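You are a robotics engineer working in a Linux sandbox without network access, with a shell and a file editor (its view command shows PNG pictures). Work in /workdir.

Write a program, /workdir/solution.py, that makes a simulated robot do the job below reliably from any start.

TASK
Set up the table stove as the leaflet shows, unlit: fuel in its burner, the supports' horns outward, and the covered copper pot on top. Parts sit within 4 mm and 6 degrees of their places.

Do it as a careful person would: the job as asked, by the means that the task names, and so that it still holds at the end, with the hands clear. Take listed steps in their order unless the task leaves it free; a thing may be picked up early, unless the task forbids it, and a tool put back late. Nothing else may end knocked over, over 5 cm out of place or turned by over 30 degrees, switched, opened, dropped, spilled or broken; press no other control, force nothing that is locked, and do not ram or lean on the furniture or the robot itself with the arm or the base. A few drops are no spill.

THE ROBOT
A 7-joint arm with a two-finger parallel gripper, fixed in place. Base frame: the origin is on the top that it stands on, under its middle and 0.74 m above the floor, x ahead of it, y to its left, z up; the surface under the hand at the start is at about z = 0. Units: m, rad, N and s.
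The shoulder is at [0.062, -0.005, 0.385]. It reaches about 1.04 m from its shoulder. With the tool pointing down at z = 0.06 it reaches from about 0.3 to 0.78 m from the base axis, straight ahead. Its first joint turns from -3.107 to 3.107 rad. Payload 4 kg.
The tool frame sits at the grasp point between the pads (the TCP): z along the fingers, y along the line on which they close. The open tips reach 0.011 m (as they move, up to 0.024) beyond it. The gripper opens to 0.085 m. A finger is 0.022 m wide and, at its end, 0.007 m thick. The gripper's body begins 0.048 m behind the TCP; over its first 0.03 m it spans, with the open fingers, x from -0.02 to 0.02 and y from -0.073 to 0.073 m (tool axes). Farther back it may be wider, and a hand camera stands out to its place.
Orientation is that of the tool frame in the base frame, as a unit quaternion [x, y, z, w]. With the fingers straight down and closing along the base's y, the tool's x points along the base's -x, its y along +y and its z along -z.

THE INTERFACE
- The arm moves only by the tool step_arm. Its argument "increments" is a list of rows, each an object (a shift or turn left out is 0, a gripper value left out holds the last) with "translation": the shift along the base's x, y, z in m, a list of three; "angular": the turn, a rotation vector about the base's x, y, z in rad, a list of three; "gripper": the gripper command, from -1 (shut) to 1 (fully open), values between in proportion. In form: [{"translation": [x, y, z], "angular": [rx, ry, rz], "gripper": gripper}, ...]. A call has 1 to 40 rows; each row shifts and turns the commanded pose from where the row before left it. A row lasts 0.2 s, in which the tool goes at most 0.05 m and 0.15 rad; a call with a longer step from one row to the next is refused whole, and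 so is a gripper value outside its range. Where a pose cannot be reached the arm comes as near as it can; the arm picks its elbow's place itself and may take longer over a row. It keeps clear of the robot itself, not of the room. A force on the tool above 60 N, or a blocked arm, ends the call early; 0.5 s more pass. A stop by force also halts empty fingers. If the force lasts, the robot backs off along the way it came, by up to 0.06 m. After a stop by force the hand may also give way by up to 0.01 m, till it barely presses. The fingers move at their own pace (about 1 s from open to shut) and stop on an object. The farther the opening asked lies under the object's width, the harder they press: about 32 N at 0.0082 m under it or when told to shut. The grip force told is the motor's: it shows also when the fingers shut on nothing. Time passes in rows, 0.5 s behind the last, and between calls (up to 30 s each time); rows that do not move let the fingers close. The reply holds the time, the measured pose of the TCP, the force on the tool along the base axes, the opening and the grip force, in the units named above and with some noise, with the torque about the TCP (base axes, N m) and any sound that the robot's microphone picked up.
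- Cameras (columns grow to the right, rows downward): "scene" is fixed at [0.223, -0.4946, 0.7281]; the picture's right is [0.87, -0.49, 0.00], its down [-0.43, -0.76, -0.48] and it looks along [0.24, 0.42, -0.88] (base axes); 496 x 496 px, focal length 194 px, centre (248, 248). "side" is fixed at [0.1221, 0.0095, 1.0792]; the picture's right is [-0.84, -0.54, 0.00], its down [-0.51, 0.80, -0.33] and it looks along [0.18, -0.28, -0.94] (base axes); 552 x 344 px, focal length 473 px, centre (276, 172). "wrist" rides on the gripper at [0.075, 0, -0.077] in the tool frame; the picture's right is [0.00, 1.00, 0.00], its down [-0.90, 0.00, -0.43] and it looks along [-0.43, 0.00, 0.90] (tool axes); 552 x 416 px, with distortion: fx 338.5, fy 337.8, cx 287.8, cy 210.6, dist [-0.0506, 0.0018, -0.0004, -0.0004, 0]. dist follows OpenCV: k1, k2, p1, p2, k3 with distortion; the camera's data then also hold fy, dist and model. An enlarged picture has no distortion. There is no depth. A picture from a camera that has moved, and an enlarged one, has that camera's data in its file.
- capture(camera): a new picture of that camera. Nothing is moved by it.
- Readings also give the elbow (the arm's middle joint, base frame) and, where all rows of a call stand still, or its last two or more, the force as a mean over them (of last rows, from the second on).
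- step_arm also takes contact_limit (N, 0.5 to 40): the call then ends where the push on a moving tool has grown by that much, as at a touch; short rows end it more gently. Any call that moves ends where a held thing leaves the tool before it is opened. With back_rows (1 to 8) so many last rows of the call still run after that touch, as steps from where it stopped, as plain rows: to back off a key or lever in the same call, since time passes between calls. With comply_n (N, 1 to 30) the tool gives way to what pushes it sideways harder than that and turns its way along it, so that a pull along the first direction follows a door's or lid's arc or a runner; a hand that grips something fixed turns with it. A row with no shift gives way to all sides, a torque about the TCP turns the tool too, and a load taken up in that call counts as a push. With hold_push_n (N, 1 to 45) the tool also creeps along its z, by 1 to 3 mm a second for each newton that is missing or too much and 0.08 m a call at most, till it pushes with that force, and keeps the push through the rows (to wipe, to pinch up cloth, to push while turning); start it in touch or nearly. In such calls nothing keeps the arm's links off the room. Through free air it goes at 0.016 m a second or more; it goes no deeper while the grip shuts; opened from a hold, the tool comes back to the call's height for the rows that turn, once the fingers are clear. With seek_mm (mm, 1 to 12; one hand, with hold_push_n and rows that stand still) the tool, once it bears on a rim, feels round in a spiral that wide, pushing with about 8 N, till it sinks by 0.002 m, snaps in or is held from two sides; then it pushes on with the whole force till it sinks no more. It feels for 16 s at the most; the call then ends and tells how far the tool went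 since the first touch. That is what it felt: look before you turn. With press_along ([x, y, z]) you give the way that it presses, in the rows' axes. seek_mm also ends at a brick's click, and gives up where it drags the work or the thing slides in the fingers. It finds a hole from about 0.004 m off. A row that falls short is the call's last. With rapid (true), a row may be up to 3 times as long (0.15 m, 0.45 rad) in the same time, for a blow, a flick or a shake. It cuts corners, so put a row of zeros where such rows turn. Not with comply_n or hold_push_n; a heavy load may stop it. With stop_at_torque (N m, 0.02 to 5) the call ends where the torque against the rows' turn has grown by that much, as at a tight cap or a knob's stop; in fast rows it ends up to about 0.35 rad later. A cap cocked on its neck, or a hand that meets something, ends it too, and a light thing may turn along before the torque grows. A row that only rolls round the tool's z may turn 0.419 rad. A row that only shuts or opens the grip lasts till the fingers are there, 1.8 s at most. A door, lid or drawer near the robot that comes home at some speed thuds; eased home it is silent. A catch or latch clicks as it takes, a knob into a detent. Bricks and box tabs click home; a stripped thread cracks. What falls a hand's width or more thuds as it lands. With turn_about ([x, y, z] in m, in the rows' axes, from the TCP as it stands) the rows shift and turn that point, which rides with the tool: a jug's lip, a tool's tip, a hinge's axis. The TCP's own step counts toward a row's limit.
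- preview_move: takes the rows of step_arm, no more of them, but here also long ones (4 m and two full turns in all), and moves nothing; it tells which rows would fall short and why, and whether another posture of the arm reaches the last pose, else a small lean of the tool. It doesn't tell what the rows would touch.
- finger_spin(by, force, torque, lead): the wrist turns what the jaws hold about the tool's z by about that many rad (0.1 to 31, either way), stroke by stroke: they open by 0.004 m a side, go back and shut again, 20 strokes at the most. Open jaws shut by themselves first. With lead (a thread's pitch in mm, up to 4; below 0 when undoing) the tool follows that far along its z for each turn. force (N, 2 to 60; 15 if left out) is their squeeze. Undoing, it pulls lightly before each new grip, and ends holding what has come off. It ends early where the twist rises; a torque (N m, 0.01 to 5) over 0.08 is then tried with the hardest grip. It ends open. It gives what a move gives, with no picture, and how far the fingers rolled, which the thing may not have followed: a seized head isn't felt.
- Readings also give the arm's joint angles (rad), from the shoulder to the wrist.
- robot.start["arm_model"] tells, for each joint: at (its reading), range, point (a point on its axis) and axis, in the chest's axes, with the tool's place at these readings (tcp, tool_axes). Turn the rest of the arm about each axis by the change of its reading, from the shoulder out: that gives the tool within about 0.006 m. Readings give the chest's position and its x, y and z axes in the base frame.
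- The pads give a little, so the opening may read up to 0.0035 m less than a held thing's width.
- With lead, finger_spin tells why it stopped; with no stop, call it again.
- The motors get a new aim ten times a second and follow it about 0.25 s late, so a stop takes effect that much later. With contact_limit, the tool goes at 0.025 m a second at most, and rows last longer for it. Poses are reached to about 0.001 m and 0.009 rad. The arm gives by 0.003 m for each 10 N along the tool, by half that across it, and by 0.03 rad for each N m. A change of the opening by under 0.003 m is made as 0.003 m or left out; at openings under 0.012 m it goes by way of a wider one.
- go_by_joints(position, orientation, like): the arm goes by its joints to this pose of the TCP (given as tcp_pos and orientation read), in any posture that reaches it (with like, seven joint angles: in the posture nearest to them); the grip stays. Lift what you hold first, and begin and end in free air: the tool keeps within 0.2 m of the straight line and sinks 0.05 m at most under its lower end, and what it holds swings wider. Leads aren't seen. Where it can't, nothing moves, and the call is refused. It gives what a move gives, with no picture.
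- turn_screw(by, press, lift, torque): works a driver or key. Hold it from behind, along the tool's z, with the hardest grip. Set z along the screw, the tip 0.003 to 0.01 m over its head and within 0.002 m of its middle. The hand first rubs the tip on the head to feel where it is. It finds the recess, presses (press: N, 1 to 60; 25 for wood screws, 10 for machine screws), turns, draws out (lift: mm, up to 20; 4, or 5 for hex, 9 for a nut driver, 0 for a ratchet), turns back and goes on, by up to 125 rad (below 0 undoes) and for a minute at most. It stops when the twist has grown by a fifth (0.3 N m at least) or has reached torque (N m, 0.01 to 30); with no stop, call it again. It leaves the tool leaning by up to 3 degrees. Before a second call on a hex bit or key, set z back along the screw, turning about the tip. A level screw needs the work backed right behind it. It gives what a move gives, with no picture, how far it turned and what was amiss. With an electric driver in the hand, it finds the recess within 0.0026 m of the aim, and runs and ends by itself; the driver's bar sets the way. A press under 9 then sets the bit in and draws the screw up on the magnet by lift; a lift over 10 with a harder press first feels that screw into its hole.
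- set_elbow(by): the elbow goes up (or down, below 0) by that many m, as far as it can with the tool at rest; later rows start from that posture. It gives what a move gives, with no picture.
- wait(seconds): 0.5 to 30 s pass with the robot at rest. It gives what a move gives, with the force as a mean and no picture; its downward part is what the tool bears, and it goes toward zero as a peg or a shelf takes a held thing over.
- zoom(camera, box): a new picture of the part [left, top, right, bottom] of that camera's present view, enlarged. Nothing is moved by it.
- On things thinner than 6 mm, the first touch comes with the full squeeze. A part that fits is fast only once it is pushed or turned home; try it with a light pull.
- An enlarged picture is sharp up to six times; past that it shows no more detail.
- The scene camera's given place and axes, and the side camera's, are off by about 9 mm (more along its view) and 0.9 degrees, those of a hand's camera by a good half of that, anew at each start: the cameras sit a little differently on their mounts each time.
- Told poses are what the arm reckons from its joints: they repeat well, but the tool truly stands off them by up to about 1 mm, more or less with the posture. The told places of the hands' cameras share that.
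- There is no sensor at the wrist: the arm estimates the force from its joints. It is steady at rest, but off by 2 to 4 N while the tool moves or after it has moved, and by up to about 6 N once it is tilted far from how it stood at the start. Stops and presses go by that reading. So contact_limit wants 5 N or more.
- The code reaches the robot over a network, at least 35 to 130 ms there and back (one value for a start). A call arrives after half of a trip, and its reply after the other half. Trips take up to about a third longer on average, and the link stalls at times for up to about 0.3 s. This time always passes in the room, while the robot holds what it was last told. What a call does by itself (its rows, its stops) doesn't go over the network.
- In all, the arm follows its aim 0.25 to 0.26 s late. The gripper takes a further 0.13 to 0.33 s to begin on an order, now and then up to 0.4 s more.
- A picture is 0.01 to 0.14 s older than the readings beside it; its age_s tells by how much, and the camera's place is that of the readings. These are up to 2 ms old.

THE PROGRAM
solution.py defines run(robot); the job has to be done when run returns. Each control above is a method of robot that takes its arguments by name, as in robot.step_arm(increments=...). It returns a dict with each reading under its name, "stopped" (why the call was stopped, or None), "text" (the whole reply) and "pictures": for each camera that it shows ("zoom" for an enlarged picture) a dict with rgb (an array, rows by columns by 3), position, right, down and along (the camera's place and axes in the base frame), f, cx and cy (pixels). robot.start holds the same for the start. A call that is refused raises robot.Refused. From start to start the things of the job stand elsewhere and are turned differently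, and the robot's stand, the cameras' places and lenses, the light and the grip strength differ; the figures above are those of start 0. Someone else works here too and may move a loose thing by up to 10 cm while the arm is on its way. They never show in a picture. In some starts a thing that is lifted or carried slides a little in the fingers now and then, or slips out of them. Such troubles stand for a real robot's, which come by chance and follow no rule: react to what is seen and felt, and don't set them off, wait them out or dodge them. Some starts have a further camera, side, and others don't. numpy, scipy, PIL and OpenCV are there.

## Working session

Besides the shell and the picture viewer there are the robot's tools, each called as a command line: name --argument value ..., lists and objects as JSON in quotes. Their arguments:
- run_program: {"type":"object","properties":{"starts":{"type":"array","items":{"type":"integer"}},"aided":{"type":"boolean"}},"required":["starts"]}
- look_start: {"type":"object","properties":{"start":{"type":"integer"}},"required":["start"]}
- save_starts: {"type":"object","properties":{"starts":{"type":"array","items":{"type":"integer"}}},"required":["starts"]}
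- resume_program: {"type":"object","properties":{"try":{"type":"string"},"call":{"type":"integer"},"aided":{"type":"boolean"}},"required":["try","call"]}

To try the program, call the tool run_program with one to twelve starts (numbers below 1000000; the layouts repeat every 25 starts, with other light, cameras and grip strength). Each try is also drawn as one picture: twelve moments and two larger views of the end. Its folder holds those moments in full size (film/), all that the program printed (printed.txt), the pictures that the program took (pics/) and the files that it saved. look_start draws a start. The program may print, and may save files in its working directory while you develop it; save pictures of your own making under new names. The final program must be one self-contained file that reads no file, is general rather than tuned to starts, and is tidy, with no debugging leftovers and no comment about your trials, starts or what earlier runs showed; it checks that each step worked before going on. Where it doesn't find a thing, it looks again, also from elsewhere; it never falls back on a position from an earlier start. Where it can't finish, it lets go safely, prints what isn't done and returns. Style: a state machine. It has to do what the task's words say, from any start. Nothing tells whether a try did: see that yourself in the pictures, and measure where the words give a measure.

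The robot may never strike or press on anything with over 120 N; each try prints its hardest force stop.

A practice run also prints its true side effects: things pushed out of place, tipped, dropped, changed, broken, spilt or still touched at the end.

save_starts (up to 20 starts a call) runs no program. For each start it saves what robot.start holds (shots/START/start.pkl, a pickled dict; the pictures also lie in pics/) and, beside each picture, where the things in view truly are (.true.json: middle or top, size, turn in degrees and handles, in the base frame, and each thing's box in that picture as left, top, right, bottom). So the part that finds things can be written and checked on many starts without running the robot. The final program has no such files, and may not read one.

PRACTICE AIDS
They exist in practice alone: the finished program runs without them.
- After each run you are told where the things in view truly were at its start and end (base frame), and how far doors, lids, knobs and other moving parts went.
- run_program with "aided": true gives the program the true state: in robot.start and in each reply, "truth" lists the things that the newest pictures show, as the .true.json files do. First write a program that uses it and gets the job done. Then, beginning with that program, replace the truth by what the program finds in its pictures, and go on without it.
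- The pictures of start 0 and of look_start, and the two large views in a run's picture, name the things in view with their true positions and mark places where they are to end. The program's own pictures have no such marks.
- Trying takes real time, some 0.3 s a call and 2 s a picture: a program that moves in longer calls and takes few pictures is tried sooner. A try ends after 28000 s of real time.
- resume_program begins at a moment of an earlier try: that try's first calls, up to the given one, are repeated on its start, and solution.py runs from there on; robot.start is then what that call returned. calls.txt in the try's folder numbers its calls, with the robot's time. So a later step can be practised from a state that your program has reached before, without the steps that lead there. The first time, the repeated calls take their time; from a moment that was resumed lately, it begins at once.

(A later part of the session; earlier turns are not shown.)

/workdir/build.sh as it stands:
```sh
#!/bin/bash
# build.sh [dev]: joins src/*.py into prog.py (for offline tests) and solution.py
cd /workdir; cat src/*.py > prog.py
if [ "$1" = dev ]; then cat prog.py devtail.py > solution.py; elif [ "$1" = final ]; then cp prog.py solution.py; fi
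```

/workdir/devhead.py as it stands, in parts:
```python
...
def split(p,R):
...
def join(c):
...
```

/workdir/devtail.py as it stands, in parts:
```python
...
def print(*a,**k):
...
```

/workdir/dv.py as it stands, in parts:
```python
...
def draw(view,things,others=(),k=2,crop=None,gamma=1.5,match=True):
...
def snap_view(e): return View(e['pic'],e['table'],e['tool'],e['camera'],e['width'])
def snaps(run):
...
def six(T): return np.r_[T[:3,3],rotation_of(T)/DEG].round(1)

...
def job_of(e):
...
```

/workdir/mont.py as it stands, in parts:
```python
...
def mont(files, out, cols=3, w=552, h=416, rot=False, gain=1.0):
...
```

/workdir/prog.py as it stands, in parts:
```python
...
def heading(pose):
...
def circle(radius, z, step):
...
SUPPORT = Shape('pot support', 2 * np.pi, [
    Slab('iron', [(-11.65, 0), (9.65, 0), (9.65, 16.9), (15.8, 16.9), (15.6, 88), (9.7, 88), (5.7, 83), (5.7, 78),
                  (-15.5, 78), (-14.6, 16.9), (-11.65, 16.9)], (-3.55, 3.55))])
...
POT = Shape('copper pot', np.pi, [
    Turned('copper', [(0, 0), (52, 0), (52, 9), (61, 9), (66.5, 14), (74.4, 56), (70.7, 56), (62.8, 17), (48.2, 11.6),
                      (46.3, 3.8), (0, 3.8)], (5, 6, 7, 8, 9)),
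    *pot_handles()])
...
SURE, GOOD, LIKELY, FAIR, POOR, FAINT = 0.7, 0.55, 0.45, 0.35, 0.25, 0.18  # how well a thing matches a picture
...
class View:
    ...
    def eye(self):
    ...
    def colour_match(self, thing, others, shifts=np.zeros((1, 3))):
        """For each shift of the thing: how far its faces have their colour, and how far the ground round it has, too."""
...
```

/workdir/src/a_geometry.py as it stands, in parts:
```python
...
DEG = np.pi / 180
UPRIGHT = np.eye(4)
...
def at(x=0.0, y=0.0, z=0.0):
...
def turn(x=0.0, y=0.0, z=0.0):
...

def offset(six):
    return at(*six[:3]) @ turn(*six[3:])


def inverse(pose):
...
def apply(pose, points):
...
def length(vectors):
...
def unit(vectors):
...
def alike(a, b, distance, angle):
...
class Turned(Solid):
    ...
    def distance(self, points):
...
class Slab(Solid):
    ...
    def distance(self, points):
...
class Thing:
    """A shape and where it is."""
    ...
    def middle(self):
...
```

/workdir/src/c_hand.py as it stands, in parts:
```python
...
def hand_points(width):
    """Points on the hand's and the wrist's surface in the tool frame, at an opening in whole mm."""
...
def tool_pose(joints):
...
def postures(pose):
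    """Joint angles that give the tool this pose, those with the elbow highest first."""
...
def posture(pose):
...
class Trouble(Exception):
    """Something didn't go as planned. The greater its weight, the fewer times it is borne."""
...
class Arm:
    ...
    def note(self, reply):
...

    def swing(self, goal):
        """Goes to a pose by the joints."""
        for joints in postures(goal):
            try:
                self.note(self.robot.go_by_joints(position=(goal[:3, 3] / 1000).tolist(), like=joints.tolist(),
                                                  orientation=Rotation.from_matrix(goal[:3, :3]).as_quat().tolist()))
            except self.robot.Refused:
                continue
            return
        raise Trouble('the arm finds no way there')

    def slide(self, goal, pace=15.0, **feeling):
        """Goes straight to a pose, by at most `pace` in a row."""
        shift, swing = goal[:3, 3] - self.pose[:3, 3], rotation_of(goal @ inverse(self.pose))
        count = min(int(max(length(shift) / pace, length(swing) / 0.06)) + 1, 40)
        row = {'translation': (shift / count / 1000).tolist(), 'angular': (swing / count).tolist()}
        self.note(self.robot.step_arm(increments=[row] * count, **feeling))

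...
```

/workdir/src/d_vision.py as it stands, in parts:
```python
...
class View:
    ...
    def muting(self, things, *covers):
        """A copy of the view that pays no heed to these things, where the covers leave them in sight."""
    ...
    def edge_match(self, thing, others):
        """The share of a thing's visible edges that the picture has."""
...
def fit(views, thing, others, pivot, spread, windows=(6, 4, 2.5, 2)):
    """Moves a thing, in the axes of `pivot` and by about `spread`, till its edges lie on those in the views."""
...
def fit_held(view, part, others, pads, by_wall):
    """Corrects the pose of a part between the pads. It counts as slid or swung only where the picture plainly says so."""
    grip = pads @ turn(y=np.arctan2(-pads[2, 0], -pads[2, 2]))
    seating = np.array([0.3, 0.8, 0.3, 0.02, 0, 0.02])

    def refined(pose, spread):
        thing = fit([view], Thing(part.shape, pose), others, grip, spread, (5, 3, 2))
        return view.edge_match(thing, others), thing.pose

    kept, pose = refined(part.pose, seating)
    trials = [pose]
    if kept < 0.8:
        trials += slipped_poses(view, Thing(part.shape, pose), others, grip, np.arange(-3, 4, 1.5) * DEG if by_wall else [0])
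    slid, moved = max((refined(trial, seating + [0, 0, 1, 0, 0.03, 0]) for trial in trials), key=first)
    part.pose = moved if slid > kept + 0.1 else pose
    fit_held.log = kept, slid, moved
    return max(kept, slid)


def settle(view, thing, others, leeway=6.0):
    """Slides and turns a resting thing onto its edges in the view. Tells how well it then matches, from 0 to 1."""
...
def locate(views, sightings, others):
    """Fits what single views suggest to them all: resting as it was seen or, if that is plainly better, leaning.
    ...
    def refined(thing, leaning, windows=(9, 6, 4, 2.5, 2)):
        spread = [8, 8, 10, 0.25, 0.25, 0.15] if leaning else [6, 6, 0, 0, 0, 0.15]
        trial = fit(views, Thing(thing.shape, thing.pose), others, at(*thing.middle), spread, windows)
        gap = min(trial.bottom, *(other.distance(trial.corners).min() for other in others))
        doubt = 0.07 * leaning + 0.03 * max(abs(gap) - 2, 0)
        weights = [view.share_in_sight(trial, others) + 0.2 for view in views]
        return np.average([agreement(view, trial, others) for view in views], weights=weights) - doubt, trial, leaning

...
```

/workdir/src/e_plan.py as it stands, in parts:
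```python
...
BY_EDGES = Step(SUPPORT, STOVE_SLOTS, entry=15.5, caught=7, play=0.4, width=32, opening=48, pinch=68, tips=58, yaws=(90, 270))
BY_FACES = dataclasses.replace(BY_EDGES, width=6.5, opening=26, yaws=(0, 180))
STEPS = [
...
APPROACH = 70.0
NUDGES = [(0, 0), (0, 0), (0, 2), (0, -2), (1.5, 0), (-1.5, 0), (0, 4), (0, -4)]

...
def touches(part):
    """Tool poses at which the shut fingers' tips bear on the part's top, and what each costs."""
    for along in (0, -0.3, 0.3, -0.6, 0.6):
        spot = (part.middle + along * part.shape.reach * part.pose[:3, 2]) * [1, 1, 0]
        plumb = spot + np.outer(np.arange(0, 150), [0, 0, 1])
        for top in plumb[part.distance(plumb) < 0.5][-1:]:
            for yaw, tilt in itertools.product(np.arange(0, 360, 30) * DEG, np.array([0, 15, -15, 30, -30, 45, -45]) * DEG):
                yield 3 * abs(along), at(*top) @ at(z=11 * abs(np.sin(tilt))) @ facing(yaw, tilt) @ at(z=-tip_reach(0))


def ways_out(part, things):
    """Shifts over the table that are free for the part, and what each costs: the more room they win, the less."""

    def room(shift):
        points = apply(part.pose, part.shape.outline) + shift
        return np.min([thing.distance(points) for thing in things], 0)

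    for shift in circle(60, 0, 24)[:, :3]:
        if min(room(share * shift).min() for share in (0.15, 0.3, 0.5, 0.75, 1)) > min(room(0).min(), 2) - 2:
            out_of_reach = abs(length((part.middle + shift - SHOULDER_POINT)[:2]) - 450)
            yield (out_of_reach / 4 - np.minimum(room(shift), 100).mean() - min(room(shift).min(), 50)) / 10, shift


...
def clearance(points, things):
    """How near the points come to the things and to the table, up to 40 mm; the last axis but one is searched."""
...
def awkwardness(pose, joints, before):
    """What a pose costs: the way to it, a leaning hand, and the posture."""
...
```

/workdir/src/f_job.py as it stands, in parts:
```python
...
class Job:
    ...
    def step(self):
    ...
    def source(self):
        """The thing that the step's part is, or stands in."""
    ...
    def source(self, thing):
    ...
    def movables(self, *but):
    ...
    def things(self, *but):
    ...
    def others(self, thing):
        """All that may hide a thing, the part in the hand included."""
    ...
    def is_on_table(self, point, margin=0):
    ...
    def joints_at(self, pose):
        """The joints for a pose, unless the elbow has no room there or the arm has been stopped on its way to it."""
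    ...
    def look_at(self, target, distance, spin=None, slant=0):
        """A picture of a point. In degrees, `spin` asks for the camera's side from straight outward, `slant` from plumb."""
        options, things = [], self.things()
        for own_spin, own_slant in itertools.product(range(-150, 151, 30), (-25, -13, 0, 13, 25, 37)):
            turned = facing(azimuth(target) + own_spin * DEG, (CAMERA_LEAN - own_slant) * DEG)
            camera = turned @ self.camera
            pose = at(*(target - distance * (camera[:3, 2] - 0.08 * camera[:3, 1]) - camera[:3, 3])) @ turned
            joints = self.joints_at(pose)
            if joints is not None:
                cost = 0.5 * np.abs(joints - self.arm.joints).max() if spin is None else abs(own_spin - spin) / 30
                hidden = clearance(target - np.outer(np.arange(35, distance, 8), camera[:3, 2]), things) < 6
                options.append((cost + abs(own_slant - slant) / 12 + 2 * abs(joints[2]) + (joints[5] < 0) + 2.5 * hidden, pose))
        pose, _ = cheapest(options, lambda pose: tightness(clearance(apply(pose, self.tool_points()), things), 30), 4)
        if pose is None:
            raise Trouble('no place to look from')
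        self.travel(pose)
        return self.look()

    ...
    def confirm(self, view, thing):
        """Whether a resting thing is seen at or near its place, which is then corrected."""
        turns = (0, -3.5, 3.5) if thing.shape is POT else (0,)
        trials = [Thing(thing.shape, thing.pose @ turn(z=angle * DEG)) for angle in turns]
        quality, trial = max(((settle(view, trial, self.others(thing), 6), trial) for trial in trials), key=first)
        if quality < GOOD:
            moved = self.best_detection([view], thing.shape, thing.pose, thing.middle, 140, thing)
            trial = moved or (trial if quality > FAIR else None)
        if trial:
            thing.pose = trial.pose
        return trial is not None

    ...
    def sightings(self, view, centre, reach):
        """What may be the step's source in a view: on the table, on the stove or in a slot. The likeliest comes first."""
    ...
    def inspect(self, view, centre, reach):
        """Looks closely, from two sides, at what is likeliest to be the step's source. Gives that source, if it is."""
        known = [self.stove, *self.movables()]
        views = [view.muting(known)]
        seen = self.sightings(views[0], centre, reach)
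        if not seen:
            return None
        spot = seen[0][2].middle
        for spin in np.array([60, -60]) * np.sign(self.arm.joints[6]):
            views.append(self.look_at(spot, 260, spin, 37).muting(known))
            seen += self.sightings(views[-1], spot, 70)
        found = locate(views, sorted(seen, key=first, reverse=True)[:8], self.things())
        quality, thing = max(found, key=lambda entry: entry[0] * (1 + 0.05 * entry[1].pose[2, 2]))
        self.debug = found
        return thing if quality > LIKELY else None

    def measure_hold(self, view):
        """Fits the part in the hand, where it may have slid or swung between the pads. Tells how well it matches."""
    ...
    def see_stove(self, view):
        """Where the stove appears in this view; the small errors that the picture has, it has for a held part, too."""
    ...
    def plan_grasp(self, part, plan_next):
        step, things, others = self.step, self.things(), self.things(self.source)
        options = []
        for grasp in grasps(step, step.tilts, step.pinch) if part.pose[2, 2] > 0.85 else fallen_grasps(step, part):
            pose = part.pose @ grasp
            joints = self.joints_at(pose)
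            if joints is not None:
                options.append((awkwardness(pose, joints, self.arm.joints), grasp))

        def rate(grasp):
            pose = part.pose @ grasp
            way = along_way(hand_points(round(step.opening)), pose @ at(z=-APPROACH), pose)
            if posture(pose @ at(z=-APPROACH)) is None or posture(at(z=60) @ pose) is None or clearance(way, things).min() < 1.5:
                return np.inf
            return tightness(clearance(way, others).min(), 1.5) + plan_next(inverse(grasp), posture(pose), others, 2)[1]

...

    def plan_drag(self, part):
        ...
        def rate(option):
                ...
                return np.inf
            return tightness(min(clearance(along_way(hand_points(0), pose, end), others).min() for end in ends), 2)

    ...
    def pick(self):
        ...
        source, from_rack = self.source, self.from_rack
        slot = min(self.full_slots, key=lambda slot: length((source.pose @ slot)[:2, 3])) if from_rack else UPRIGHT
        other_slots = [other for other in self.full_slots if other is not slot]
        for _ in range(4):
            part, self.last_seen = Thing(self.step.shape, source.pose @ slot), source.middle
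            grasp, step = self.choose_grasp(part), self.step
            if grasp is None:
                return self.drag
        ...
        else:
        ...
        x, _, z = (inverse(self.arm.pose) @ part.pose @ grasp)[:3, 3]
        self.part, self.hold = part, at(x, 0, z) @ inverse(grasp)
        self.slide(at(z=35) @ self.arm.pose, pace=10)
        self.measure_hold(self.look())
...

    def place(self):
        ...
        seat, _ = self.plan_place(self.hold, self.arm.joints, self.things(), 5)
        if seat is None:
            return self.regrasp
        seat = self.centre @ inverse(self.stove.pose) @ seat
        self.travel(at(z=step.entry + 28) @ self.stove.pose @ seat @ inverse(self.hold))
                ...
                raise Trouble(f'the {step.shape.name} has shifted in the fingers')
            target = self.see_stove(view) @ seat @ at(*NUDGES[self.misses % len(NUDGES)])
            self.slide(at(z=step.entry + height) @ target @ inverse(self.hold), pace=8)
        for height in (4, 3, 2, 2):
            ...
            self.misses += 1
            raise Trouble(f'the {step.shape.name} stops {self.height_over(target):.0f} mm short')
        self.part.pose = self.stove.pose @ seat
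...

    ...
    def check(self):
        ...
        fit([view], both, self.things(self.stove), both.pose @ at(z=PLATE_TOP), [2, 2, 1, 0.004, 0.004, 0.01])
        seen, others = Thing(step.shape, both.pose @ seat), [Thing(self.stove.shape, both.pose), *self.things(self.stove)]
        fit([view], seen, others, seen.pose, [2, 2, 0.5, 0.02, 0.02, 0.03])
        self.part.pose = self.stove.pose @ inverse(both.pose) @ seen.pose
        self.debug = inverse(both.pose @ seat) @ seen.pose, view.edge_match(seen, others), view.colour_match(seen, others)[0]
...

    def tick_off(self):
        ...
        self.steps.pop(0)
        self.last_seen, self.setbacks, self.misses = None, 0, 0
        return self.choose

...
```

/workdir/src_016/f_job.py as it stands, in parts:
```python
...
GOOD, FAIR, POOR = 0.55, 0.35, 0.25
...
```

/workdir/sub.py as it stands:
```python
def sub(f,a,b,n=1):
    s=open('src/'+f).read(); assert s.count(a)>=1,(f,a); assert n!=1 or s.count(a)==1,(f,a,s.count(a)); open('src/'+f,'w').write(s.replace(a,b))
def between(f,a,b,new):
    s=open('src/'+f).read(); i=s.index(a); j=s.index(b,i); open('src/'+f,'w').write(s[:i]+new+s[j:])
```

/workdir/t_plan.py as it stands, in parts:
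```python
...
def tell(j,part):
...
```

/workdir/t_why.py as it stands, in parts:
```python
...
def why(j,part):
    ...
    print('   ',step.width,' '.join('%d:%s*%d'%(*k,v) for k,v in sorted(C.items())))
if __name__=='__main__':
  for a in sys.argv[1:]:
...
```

```bash
cd /workdir && sed -n '/#268 found/,$p' runs/017_start235/notes.txt | grep -v "stove\|^   " | head -30 | cut -c1-120; python3 show.py 017_start235:272,275,278,283,287,299
```

```text
#268 found ['0.72 360 -273 3 up 0.00 1.00 0.00']
#278 hold [1.0, 0.2, 0.8, 0.2, 10.7, 0.4] q 0.65 w 32.0 kept 0.50 slid 0.65
#278 picked pot support 0.54 [-1.0, 0.2, 1.0, -0.0, -0.0, -0.0]
#283 hold [-1.1, 0.1, 1.5, -0.2, -0.4, 0.4] q 0.68 w 32.0 kept 0.55 slid 0.68
#285 hold [0.0, -0.0, 0.0, -0.0, 0.0, 0.1] q 0.70 w 32.0 kept 0.70 slid 0.70
#288 at [-0.5, -0.1, 18.3, 0.1, 0.2, -0.5]
#289 touch [-2.0, 0.3, -0.3]
#289 at [0.3, 0.1, 14.0, 0.1, 0.1, -0.3]
#290 touch [-0.3, -0.3, 1.0]
#290 at [-0.2, -0.1, 14.1, -0.4, 0.3, -0.6]
place: the pot support stops 14 mm short
#293 hold [-0.0, 0.0, -0.0, 0.0, -0.0, 0.0] q 0.68 w 32.0 kept 0.68 slid 0.68
#295 hold [0.0, 0.0, -0.0, 0.0, -0.0, 0.0] q 0.70 w 32.0 kept 0.69 slid 0.70
#300 at [-0.3, 0.9, 17.3, 0.1, 0.1, -0.2]
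#301 touch [-1.0, 0.6, 1.2]
#301 at [-0.2, -0.1, 14.0, -0.3, 0.1, -0.2]
#302 touch [-0.1, 0.2, 0.5]
#302 at [-0.2, 0.6, 14.1, -0.2, 0.1, 0.0]
place: the pot support stops 14 mm short
#305 hold [0.0, -0.1, -0.0, -0.1, 0.0, -0.0] q 0.68 w 32.0 kept 0.66 slid 0.68
#307 hold [0.0, -0.0, -0.0, -0.0, -0.0, -0.1] q 0.73 w 32.0 kept 0.71 slid 0.73
#312 at [-1.2, -0.5, 17.3, -0.1, 0.3, 0.1]
#313 touch [-1.4, 0.5, 0.4]
#313 at [-0.9, -0.3, 13.7, -0.2, 0.4, 0.1]
#314 touch [0.1, 0.9, -0.3]
#314 at [-0.7, 0.7, 13.9, -0.1, 0.4, 0.1]
place: the pot support stops 14 mm short
#317 hold [0.0, -0.0, -0.0, -0.2, 0.0, -0.1] q 0.72 w 32.0 kept 0.71 slid 0.72
#319 hold [0.0, -0.1, 0.0, -0.0, 0.0, 0.1] q 0.69 w 32.0 kept 0.69 slid 0.69
#323 at [0.0, 0.1, 18.1, -0.1, -0.0, -0.1]
```

View /workdir/v/a.png

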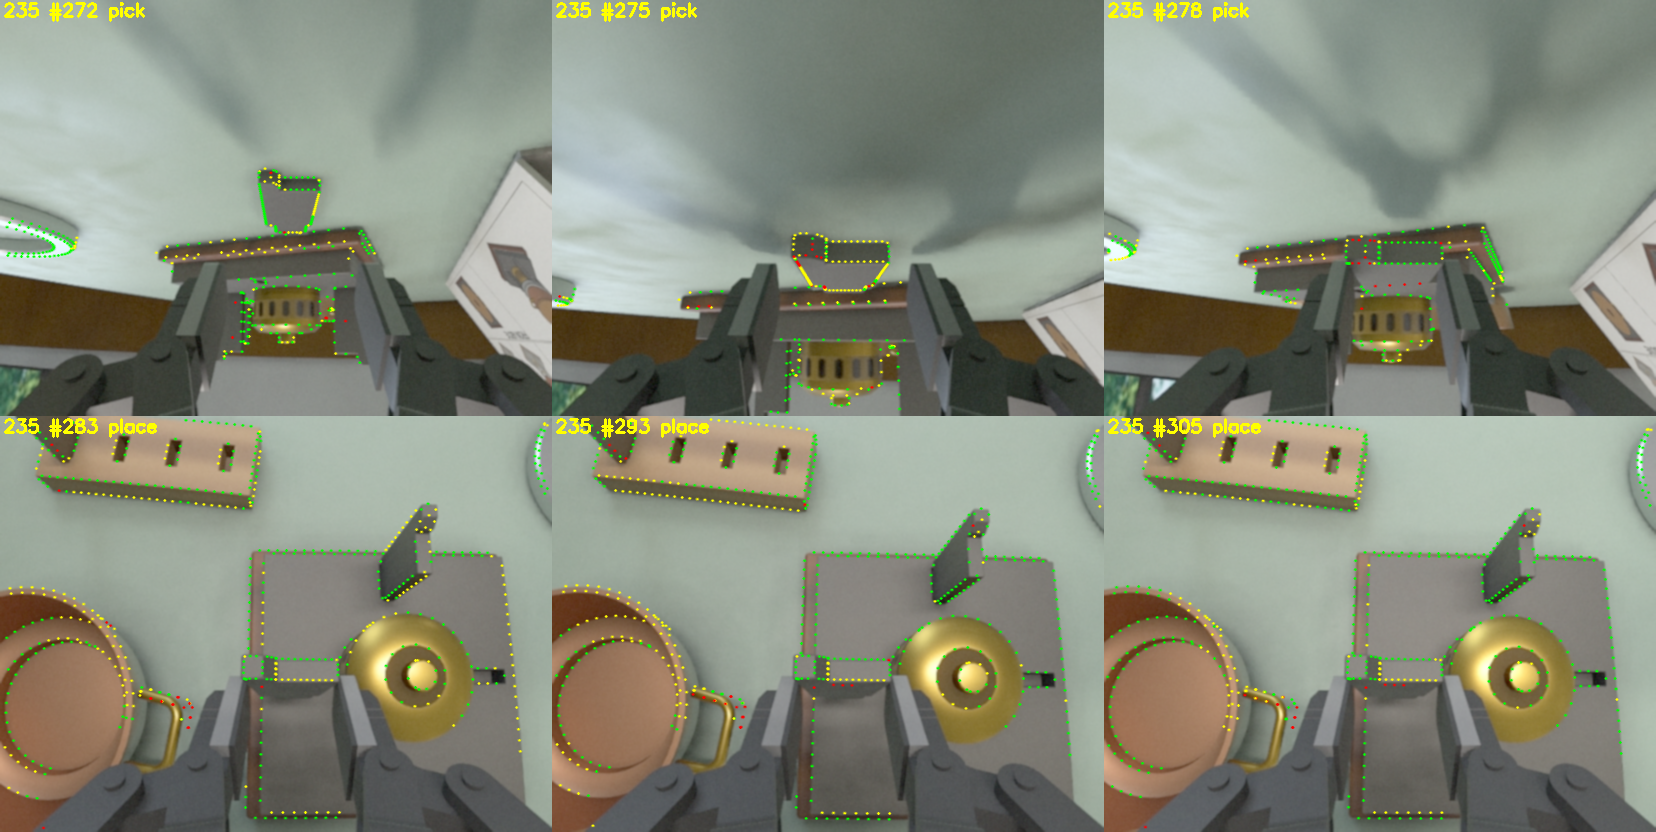

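```bash
cd /workdir && cp -r src src_017 && python3 - <<'E'
from sub import *
# reversed trials
sub('d_vision.py','''    trials = [pose]
    if kept < 0.8:
''','''    trials = [pose, pose @ HALF_TURN] if part.shape is SUPPORT else [pose]
    if kept < 0.8:
''')
sub('a_geometry.py','''def offset(six):''','''HALF_TURN = turn(z=np.pi)


def offset(six):''')
sub('f_job.py','''        turns = (0, -3.5, 3.5) if thing.shape is POT else (0,)
        trials = [Thing(thing.shape, thing.pose @ turn(z=angle * DEG)) for angle in turns]
        quality, trial = max(((settle(view, trial, self.others(thing), 6), trial) for trial in trials), key=first)
''','''        turns = (0, -3.5, 3.5) if thing.shape is POT else (0, 180) if thing is self.rack or thing.shape is SUPPORT else (0,)
        trials = [(Thing(thing.shape, thing.pose @ turn(z=angle * DEG)), 0.03 * (angle == 180)) for angle in turns]
        quality, trial = max(((settle(view, trial, self.others(thing), 6) - doubt, trial) for trial, doubt in trials), key=first)
''')
sub('f_job.py','''        slot = min(self.full_slots, key=lambda slot: length((source.pose @ slot)[:2, 3])) if from_rack else UPRIGHT
        other_slots = [other for other in self.full_slots if other is not slot]
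        for _ in range(4):
''','''        for _ in range(4):
            slot = min(self.full_slots, key=lambda slot: length((source.pose @ slot)[:2, 3])) if from_rack else UPRIGHT
            other_slots = [other for other in self.full_slots if other is not slot]
''')
between('f_job.py','''        seen, others = Thing(step.shape, both.pose @ seat)''','''        self.part.pose = self.stove.pose @ inverse(both.pose)''','''        others = [Thing(self.stove.shape, both.pose), *self.things(self.stove)]
        trials = [Thing(step.shape, both.pose @ seat @ way) for way in (UPRIGHT, HALF_TURN)[:1 + (step.shape is SUPPORT)]]
        seen = max((fit([view], trial, others, trial.pose, [2, 2, 0.5, 0.02, 0.02, 0.03]) for trial in trials),
                   key=lambda trial: view.edge_match(trial, others))
''')
# a tenon in a slot is no overlap
sub('d_vision.py','''        gap = min(trial.bottom, *(other.distance(trial.corners).min() for other in others))
''','''        in_slot = trial.shape is SUPPORT and trial.pose[2, 2] > 0.97
        corners = apply(trial.pose, trial.shape.corners[trial.shape.corners[:, 2] > 16]) if in_slot else trial.corners
        gap = min(trial.bottom, *(other.distance(corners).min() for other in others))
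''')
# refused swing
between('c_hand.py','''    def swing(self, goal):''','''    def slide(self''','''    def swing(self, goal):
        """Goes to a pose by the joints; where that is refused, it follows the same way in short straight pieces."""
        for joints in postures(goal):
            try:
                return self.note(self.robot.go_by_joints(position=(goal[:3, 3] / 1000).tolist(), like=joints.tolist(),
                                                         orientation=Rotation.from_matrix(goal[:3, :3]).as_quat().tolist()))
            except self.robot.Refused:
                continue
        start, end = self.joints, posture(goal)
        for joints in np.linspace(start, end, int(np.abs(end - start).max() / 0.3) + 2)[1:]:
            pose = tool_pose(joints)
            self.slide(pose, pace=25, contact_limit=25)
            if self.stopped or not alike(self.pose, pose, 15, 0.1):
                raise Trouble('the arm finds no way there', 2)

''')
# nudges, end-on grasps
sub('e_plan.py','width=6.5, opening=26','width=7.5, opening=26')
sub('e_plan.py','NUDGES = [(0, 0), (0, 0), (0, 2), (0, -2), (1.5, 0), (-1.5, 0), (0, 4), (0, -4)]','NUDGES = 0, 0, 2.2, -2.2, 4.5, -4.5  # along the pads, from try to try')
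sub('f_job.py','''        if seat is None:
            return self.regrasp
''','''        if seat is None or self.misses == len(NUDGES):
            return self.regrasp
''')
sub('f_job.py','''            target = self.see_stove(view) @ seat @ at(*NUDGES[self.misses % len(NUDGES)])
''','''            nudge = NUDGES[self.misses] * unit(np.cross(self.arm.pose[:3, 1], [0, 0, 1]))
            target = at(*nudge) @ self.see_stove(view) @ seat
''')
sub('f_job.py',''':.0f} mm short')''',''':.0f} mm short', 0.5)''')
sub('f_job.py','''        self.part, self.hold = part, at(x, 0, z) @ inverse(grasp)
''','''        self.part, self.hold, self.misses = part, at(x, 0, z) @ inverse(grasp), 0
''')
sub('f_job.py','''        self.last_seen, self.setbacks, self.misses = None, 0, 0
''','''        self.last_seen, self.setbacks = None, 0
''')
sub('f_job.py','''                options.append((awkwardness(pose, joints, self.arm.joints), grasp))
''','''                end_on = part.shape is SUPPORT and unit((grasp @ self.camera)[:3, 3] - [0, 0, step.pinch])[2] > np.cos(15 * DEG)
                options.append((awkwardness(pose, joints, self.arm.joints) + 4 * end_on, grasp))
''')
E
./build.sh; python3 - <<'E'
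from dv import *
from t_why import why
S={e['i']:e for e in snaps('017_start240')}; e=S[246]; j=job_of(e)
V=[snap_view(S[i]).muting([j.stove,*j.movables()]) for i in (242,244,246)]
seen=sorted([s for v in V for s in j.sightings(v,np.array([-37,-314,0]),70)],key=first,reverse=True)[:8]
q,part=max(locate(V,seen,j.things()),key=first); print(q,six(part.pose),part.pose[:3,2])
pickle.dump(part.pose,open('snaps/p240.pk','wb'))
why(j,part)
o=j.things(part); print([(round(c,1),s.round(),j.is_on_table(part.middle+s,60)) for c,s in ways_out(part,o)])
T=[(c,p) for c,p in touches(part)]; print(len(T),sum(posture(p) is not None for c,p in T),sum(j.joints_at(p) is not None for c,p in T))
print([(t.shape.name,t.middle.round()) for t in j.things()])
print(sorted([(round(clearance(apply(p,hand_points(0)),o),1),posture(at(z=45)@p) is not None) for c,p in T if j.joints_at(p) is not None])[-10:])
E
python3 show.py 017_start240:242,244,246
```

```text
Traceback (most recent call last):
  File "<stdin>", line 4, in <module>
KeyError: 242
```

View /workdir/v/a.png

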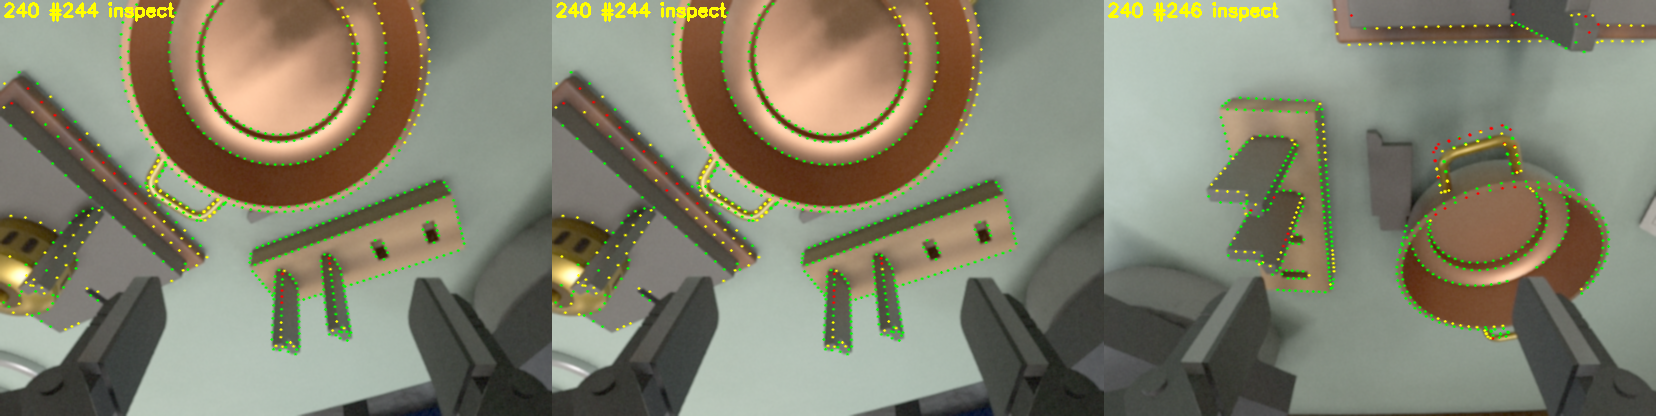

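```bash
cd /workdir && python3 - <<'E'
from dv import *
from t_why import why
S={e['i']:e for e in snaps('017_start240')}; e=S[246]; j=job_of(e)
V=[snap_view(S[i]).muting([j.stove,*j.movables()]) for i in sorted(S) if 238<i<=246]
seen=sorted([s for v in V for s in j.sightings(v,np.array([-37,-314,0]),70)],key=first,reverse=True)[:8]
q,part=max(locate(V,seen,j.things()),key=first); print(q,six(part.pose),part.pose[:3,2])
pickle.dump(part.pose,open('snaps/p240.pk','wb'))
why(j,part)
o=j.things(part); print([(round(c,1),s.round(),j.is_on_table(part.middle+s,60)) for c,s in ways_out(part,o)])
T=[(c,p) for c,p in touches(part)]; print(len(T),sum(posture(p) is not None for c,p in T),sum(j.joints_at(p) is not None for c,p in T))
print([(t.shape.name,t.middle.round()) for t in j.things()])
print(sorted([(round(clearance(apply(p,hand_points(0)),o),1),posture(at(z=45)@p) is not None) for c,p in T if j.joints_at(p) is not None])[-10:])
E
```

```text
0.7328672774406124 [ -68.3 -282.7    3.6   85.1   34.4   34.4] [ 0.69 -0.72  0.  ]
    32 30:hit stove base -10*2 30:hit support holder -5*1 45:hit copper pot -2*1 45:hit stove base -11*3 45:hit stove base -2*1 45:hit support holder -3*1 60:hit copper pot -3*4 60:hit support holder -1*2 75:hit copper pot -1*2 75:hit copper pot -3*2 75:hit support holder -3*2 90:hit copper pot -2*2 90:hit copper pot -3*2 90:hit support holder -2*2 105:hit copper pot -3*3 105:hit support holder -2*2 105:ik2*1 120:hit copper pot -2*1 120:hit copper pot -3*2 120:ik2*3 135:hit copper pot -2*2 135:hit copper pot -3*4 150:hit support holder -5*1 150:hit walls -7*1 150:ik2*1
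    7.5 
[(np.float64(0.0), array([-30.,  52.,   0.]), np.True_), (np.float64(1.6), array([-49.,  35.,   0.]), np.True_), (np.float64(-0.7), array([ 19., -57.,   0.]), np.True_), (np.float64(0.2), array([ 55., -24.,   0.]), np.True_)]
420 341 341
[('robot stand', array([ 0.,  0., 51.])), ('post', array([-48., 172., 300.])), ('leaflet', array([-151., -649.,  132.])), ('walls', array([-151., -649.,  600.])), ('stove base', array([  51., -502.,   53.])), ('support holder', array([   8., -246.,   47.])), ('copper pot', array([-122., -340.,   28.])), ('wooden pot lid', array([ 223., -793.,   17.])), ('trivet ring', array([ 367., -626.,    7.])), ('pot support', array([ -38., -314.,    4.]))]
[(np.float64(1.1), True), (np.float64(1.1), True), (np.float64(1.1), True), (np.float64(1.3), True), (np.float64(1.3), True), (np.float64(1.3), True), (np.float64(1.3), True), (np.float64(1.6), True), (np.float64(4.2), True), (np.float64(4.2), True)]
```

```bash
cd /workdir && python3 - <<'E'
from sub import *
sub('e_plan.py','for along in (0, -0.3, 0.3, -0.6, 0.6):','for along in (0, -0.35, 0.35, -0.7, 0.7):')
sub('e_plan.py','itertools.product(np.arange(0, 360, 30) * DEG, np.array([0, 15, -15, 30, -30, 45, -45]) * DEG)','itertools.product(np.arange(0, 360, 15) * DEG, np.arange(-45, 46, 15) * DEG)')
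sub('e_plan.py','for shift in circle(60, 0, 24)[:, :3]:','for shift in np.vstack([circle(60, 0, 16), circle(30, 0, 12)])[:, :3]:')
sub('f_job.py','''            if joints is not None:
                cost += awkwardness(pose, joints, self.arm.joints)
                options += [(cost + further, (pose, shift)) for further, shift in sorted(shifts, key=first)[:5]]
''','''            if joints is not None and clearance(apply(pose, hand_points(0)), others) > 1:
                cost += awkwardness(pose, joints, self.arm.joints)
                options += [(cost + further, (pose, shift)) for further, shift in shifts]
''')
sub('f_job.py','others).min() for end in ends), 2)','others).min() for end in ends), 1)')
E
./build.sh; python3 - <<'E'
from dv import *
from t_plan import tell
S={e['i']:e for e in snaps('017_start240')}; e=S[246]; j=job_of(e)
tell(j,Thing(SUPPORT,pickle.load(open('snaps/p240.pk','rb'))))
E
python3 t_plan.py 2>&1 | tail -60 | grep -v "^016" | cut -c1-140
```

```text
   drag (array([ -26.3, -326.1,   31.2,  178.5,   23.5,    0. ]), array([ 27., -12.,   0.])) 1.7s
   grasp w 32 tilt 16 pad z [ 1. 12. 66.] rest [0. 1. 0.] 0.4s
   drag (array([  18.6, -255.5,   52.2, -102. ,  132.9,   13.4]), array([-55., -24.,   0.])) 0.9s
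   grasp w 7.5 tilt 52 pad z [ 4. -0. 36.] place 0.4s
   drag (array([ 505.6, -350.8,   63.2,  178.5,  -23.5,   -0. ]), array([-59.,  -8.,   0.])) 1.0s
   grasp w 7.5 tilt 22 pad z [-4. -0. 68.] rest [-1.  0.  0.] 1.2s
   drag (array([ 504. , -347.4,   73.2,    0. ,  180. ,    0. ]), array([-59.,  -8.,   0.])) 1.0s
   grasp w 32 tilt 45 pad z [ 0. 15. 71.] place 0.6s
   drag (array([546.5, 236.3,  31.2, 180. ,   0. ,   0. ]), array([-35., -49.,   0.])) 1.1s
   grasp w 32 tilt 0 pad z [-0. 11. 51.] rest [0. 1. 0.] 0.9s
   drag (array([607.1, 263.7,  31.2, 180. ,   0. ,   0. ]), array([-47., -38.,   0.])) 1.1s
   grasp w 70 tilt 30 pad z [-0. -4. 15.] rest [0. 1. 0.] 0.9s
   drag (array([213.1,  77.3,  35.5, 161.1,  43.2, -43.2]), array([12., 59.,  0.])) 0.6s
   drag (array([ 241.3, -607.2,   31.2,  173.9,  -46.6,   -0. ]), array([-24.,  18.,   0.])) 1.1s
   grasp w 7.5 tilt 45 pad z [ 4.  0. 71.] place 0.7s
   drag (array([551.3, 168.6,  55.2, 180. ,   0. ,   0. ]), array([ 41., -44.,   0.])) 1.2s
```

```bash
cd /workdir && python3 notes.py runs/017_start229 runs/017_start237 | cut -c1-130 | grep -v REFUSED | head -70
```

```text
== runs/017_start229
camera [-0.4, 1.8, 5.9, -0.3, -0.2, 1.1] found 7
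#95 PRACTICE DROP pot support [-169.2, -250.5, 67.3]
place: the pot support has slipped
#107 not found ['0.36 412 411 49 up -1.00 0.00 0.00']
#113 not found ['0.34 651 223 50 up 0.00 0.00 1.00']
#121 not found ['0.23 652 223 50 up 0.00 0.00 1.00']
#128 not found ['0.36 -356 345 44 up 0.00 0.00 1.00']
#134 not found ['0.31 -366 340 3 up 0.00 1.00 0.00']
#142 not found ['0.27 652 223 50 up 0.00 0.00 1.00']
#150 not found ['0.32 434 273 37 up 0.00 1.00 0.00']
find: the pot support is not to be seen
#160 not found ['0.35 651 223 50 up 0.00 0.00 1.00']
#167 not found ['0.21 652 222 70 up -0.02 0.01 1.00']
#173 not found ['0.14 334 339 49 up -1.00 0.00 0.00']
#179 not found ['0.36 -344 467 15 up 1.00 0.00 0.00']
#186 not found ['0.34 -367 338 3 up 0.00 1.00 0.00']
#194 not found ['0.31 651 223 50 up 0.00 0.00 1.00']
#204 not found ['0.28 651 223 50 up 0.00 0.00 1.00']
find: the pot support is not to be seen
#212 not found ['0.22 388 433 49 up -1.00 0.00 0.00']
#218 not found ['0.22 418 359 49 up -1.00 0.00 0.00']
#225 not found ['0.15 337 352 89 up 0.00 0.01 1.00']
#233 not found ['0.19 356 265 51 up 0.12 0.96 0.25']
#240 not found ['0.33 -362 332 15 up 1.00 0.00 0.00']
#246 not found ['0.30 418 341 49 up -1.00 0.00 0.00']
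#253 not found ['0.13 382 261 37 up -0.00 -1.00 -0.00']
find: the pot support is not to be seen
#262 not found ['0.33 651 223 50 up 0.00 0.00 1.00']
#272 not found ['0.37 651 223 50 up 0.00 0.00 1.00']
#280 not found ['0.27 651 223 50 up 0.00 0.00 1.00']
#287 not found ['0.22 436 260 3 up 0.00 1.00 0.00']
#293 found ['0.47 -371 366 15 up 1.00 0.00 -0.00']
#293 no grasp
drag: no way to take the pot support
Not done: pot support, pot support, pot support, pot support, trivet ring, copper pot, wooden pot lid
 pick 0.57 0.75 0.69 0.68 
 check 0.92 0.77 0.9 
 hold min 0.67 stove min 0.71
== runs/017_start237
camera [-0.9, 0.0, -0.3, -0.1, -0.4, 0.1] found 7
pick: the flame spreader is not where it was
#78 found ['0.85 491 357 26 up 0.00 0.00 1.00']
#113 PRACTICE DROP pot support [-57.6, -273.3, 50.9]
place: the pot support has slipped
#126 not found ['0.41 687 155 50 up 0.00 0.00 1.00']
#133 not found ['0.24 491 134 37 up -0.00 -1.00 -0.00']
#141 not found ['0.33 687 155 50 up 0.00 0.00 1.00']
#150 not found ['0.18 679 388 15 up -1.00 0.00 0.00']
#158 not found ['0.34 -250 360 3 up 0.00 -1.00 -0.00']
#167 not found ['0.33 687 155 50 up 0.00 0.00 1.00']
find: the pot support is not to be seen
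#181 not found ['0.41 687 155 50 up 0.00 0.00 1.00']
#187 not found ['0.34 687 155 50 up 0.00 0.00 1.00']
#197 not found ['0.34 687 155 50 up 0.00 0.00 1.00']
#205 not found ['0.11 376 164 37 up 0.00 1.00 0.00']
#212 not found ['0.29 -390 467 3 up 0.00 1.00 0.00']
#221 not found ['0.29 687 155 50 up 0.00 0.00 1.00']
#230 not found ['0.28 687 155 50 up 0.00 0.00 1.00']
find: the pot support is not to be seen
#238 not found ['0.32 687 155 50 up 0.00 0.00 1.00']
#246 not found ['0.35 687 155 50 up 0.00 0.00 1.00']
#254 not found ['0.30 687 155 50 up 0.00 0.00 1.00']
#262 not found ['0.12 356 178 49 up -1.00 -0.00 -0.00']
#270 not found ['0.08 330 90 15 up 1.00 -0.00 0.00']
#278 not found ['0.39 687 155 50 up 0.00 0.00 1.00']
#288 not found ['0.27 686 155 50 up 0.00 0.00 1.00']
find: the pot support is not to be seen
#296 not found ['0.33 687 155 50 up 0.00 0.00 1.00']
#306 not found ['0.40 687 155 50 up 0.00 0.00 1.00']
```

```bash
cd /workdir && cat > t_insp.py <<'E'
"t_insp.py RUN:i,j : replays the inspection that ended at call i"
from dv import *
import os
if os.path.exists('v/a.png'): os.remove('v/a.png')
def replay(run,i,S=None):
    S=S or snaps(run); k=max(n for n,e in enumerate(S) if e['i']<=i); E=S[k-2:k+1]; j=job_of(E[1]); t0=time.time()
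    V=[snap_view(e).muting([j.stove,*j.movables()]) for e in E]
    aim=V[0].eye+V[0].pose[:3,2]*V[0].eye[2]/-V[0].pose[2,2]
    seen=j.sightings(V[0],aim,380)
    if not seen: print(run,i,'nothing'); return j,None,V
    spot=seen[0][2].middle
    for v in V[1:]: seen+=j.sightings(v,spot,70)
    R=sorted(locate(V,sorted(seen,key=first,reverse=True)[:8],j.things()),key=first,reverse=True); U=[]
    for q,t in R:
        if len(U)<2 and not any(alike(t.pose,u.pose,8,.3) for u in U): U.append(t); print(run,i,round(q,2),t.middle.round(),t.pose[2,:3].round(2),round(heading(t.pose)/DEG),[(round(float(x.edge_match(t,j.things())),2),round(float(x.colour_match(t,j.things())[0][0]),2)) for x in V],'%.1fs'%(time.time()-t0))
    return j,R[0][1],V
if __name__=='__main__':
    I=[]
    for a in sys.argv[1:]:
        run,ii=a.split(':'); S=snaps(run)
        for i in ii.split(','):
            j,t,V=replay(run,int(i),S)
            if t: I+=[draw(x,[t],j.things(),k=3,crop=50) for x in V]
    if I: mont(I,'v/a.png',6,270,270)
E
python3 t_insp.py 017_start229:107,113 017_start237:126,141 017_start240:110,116 017_start235:213 017_start231:254
```

```text
017_start229 107 0.6 [652. 224.  50.] [0. 0. 1.] 87 [(0.58, 0.61), (0.51, 0.73), (0.81, 0.62)] 20.7s
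017_start229 107 0.44 [651. 225.  50.] [0. 0. 1.] -93 [(0.56, 0.62), (0.42, 0.67), (0.59, 0.43)] 20.7s
017_start229 113 0.58 [652. 224.  50.] [0. 0. 1.] 88 [(0.39, 0.59), (0.61, 0.72), (0.83, 0.62)] 22.7s
017_start229 113 0.43 [652. 225.  50.] [0. 0. 1.] -93 [(0.48, 0.6), (0.49, 0.65), (0.61, 0.43)] 22.7s
017_start237 126 0.65 [687. 156.  50.] [0. 0. 1.] 115 [(0.58, 0.61), (0.83, 0.55), (0.76, 0.65)] 20.5s
017_start237 126 0.5 [687. 156.  50.] [0. 0. 1.] -66 [(0.57, 0.6), (0.6, 0.43), (0.63, 0.65)] 20.5s
017_start237 141 0.57 [687. 155.  50.] [0. 0. 1.] 115 [(0.27, 0.48), (0.86, 0.56), (0.8, 0.69)] 19.0s
017_start237 141 0.37 [687. 156.  50.] [0. 0. 1.] -66 [(0.26, 0.38), (0.61, 0.43), (0.59, 0.64)] 19.0s
017_start240 110 0.56 [   6. -456.   62.] [0. 0. 1.] 133 [(0.47, 0.61), (0.62, 0.66), (0.65, 0.64)] 21.1s
017_start240 110 0.42 [   5. -455.   62.] [0. 0. 1.] -47 [(0.38, 0.62), (0.46, 0.68), (0.5, 0.59)] 21.2s
017_start240 116 0.64 [   5. -455.   62.] [0. 0. 1.] 133 [(0.59, 0.61), (0.71, 0.62), (0.7, 0.67)] 22.9s
017_start240 116 0.45 [   5. -455.   62.] [0. 0. 1.] -47 [(0.4, 0.62), (0.55, 0.55), (0.53, 0.68)] 23.0s
017_start235 213 0.71 [ 126. -634.   50.] [0. 0. 1.] -5 [(0.61, 0.59), (0.87, 0.6), (0.79, 0.74)] 11.4s
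017_start235 213 0.44 [ 127. -634.   50.] [0. 0. 1.] 174 [(0.51, 0.62), (0.65, 0.42), (0.51, 0.57)] 11.5s
017_start231 254 0.82 [ 412. -166.   16.] [1. 0. 0.] 3 [(0.84, 0.82), (0.74, 0.78), (0.88, 0.79)] 11.1s
017_start231 254 0.73 [ 412. -166.   16.] [-1.  0.  0.] -93 [(0.82, 0.79), (0.66, 0.66), (0.71, 0.78)] 11.2s
```

View /workdir/v/a.png

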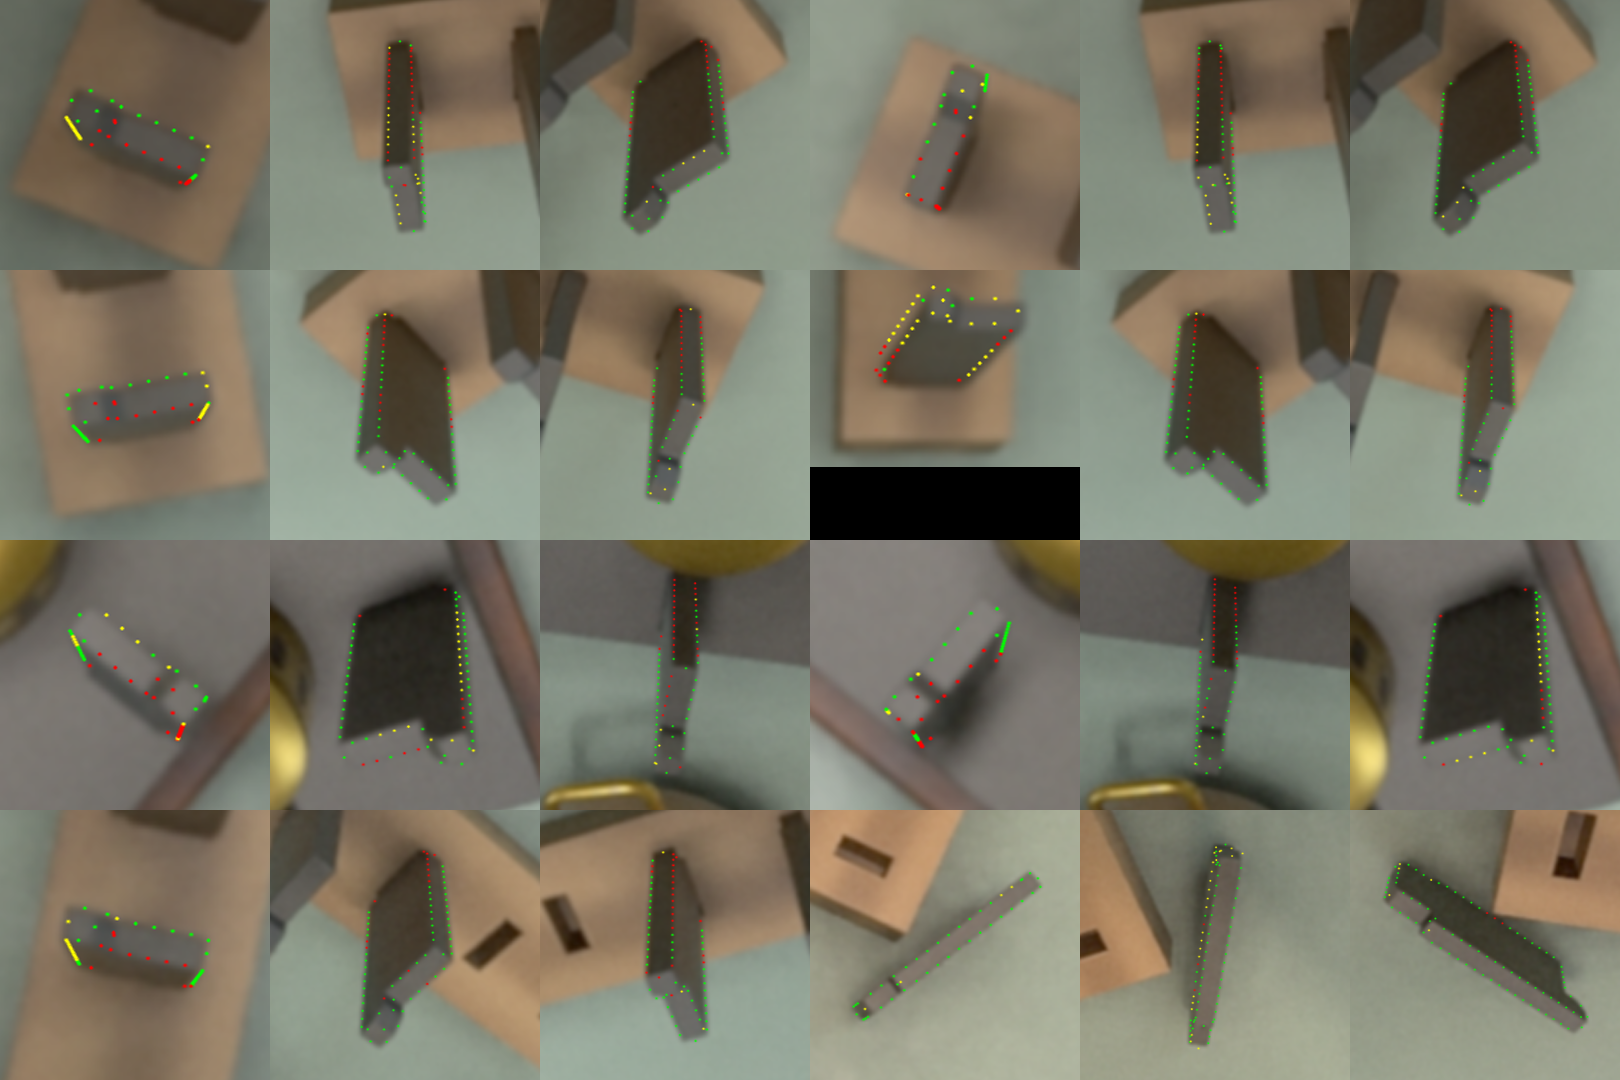

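```bash
cd /workdir && python3 - <<'E'
from sub import *
sub('f_job.py','''        return thing if quality > LIKELY else None
''','''        expected = self.last_seen is not None and length(thing.middle - self.last_seen) < 250
        return thing if quality > (LIKELY if expected else GOOD) else None
''')
E
./build.sh; cat > t_flip.py <<'E'
from dv import *
import glob
for run in sys.argv[1:]:
    S=snaps(run); out=[]; prev=None
    for e in S:
        if e['step']=='pot support':
            j=job_of(e); v=snap_view(e)
            if e['state']=='pick' and e['hold'] is None and (prev is None or prev['i']<e['i']-3 or prev['state']!='pick') and j.source:
                t=j.source; q=[settle(v,Thing(t.shape,t.pose@w),j.others(t),6) for w in (UPRIGHT,HALF_TURN)]; out.append('A%d %.2f/%.2f'%(e['i'],*q))
            if e['hold'] is not None and e['state']=='pick':
                b=j.hold; m=j.measure_hold(v); out.append('H %.2f%s'%(m,' FLIP' if (inverse(b)@j.hold)[0,0]<0 else ''))
        prev=e
    print(run,' '.join(out))
E
python3 t_flip.py 017_start226 017_start227 017_start231 017_start233 017_start235 017_start240
```

```text
017_start226 A92 0.52/0.85 H 0.86 FLIP A171 0.46/0.51 A179 0.47/0.49 A187 0.45/0.49 A195 0.44/0.47 H 0.70 FLIP A217 0.84/0.79 H 0.89
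017_start227 A89 0.86/0.62 H 0.83 A111 0.90/0.41 H 0.77 A136 0.89/0.21 H 0.80 A158 0.73/0.30 H 0.91 A185 0.90/0.52 H 0.81 A206 0.71/0.51 A214 0.00/0.00 A259 0.85/0.67 H 0.85 A279 0.77/0.52 H 0.79 A298 0.64/0.40 H 0.77
017_start231 A142 0.86/0.60 H 0.78 A164 0.73/0.54 H 0.88 A188 0.87/0.39 H 0.84 A211 0.86/0.22 H 0.81 A237 0.89/0.45 H 0.79 A258 0.17/0.15 A300 0.80/0.55 H 0.88
017_start233 A90 0.88/0.63 H 0.73 A125 0.46/0.28 H 0.86 A151 0.90/0.46 H 0.85 A175 0.89/0.24 H 0.79 A200 0.93/0.55 H 0.69 A238 0.82/0.64 H 0.86 A256 0.82/0.55 H 0.81
017_start235 A91 0.91/0.47 H 0.73 A114 0.87/0.39 H 0.78 A135 0.76/0.82 H 0.65 A154 0.55/0.49 A174 0.53/0.46 H 0.61 A196 0.88/0.20 A216 0.64/0.35 H 0.78 A237 0.70/0.51 H 0.59 A253 0.67/0.29 H 0.61 A272 0.62/0.26 H 0.65
017_start240 A89 0.89/0.50 H 0.74 A228 0.88/0.27 H 0.80
```

```bash
cd /workdir && grep -n -B3 -A1 "not between\|not where" runs/017_start231/notes.txt | cut -c1-120; python3 show.py 017_start231:254,258,45,48,52,55 
```

```text
4-#31 PRACTICE DROP fuel cup [-5.4, 168.5, 71.9]
5-place: the fuel cup has slipped
6-#42 found ['0.88 266 158 12 up 0.00 0.00 1.00']
7:pick: the fuel cup is not between the fingers
8-#64 hold [0.1, -0.3, -0.3, 0.2, -0.0, -0.0] q 0.79 w 49.6 kept 0.73 slid 0.79
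--
84-#245 PRACTICE DROP pot support [-89.8, -122.2, 123.3]
85-place: the pot support has slipped
86-#254 found ['0.82 411 -166 15 up 1.00 -0.00 0.00']
87:pick: the pot support is not where it was
88-#266 found ['0.70 411 -166 15 up 1.00 0.00 0.00']
```

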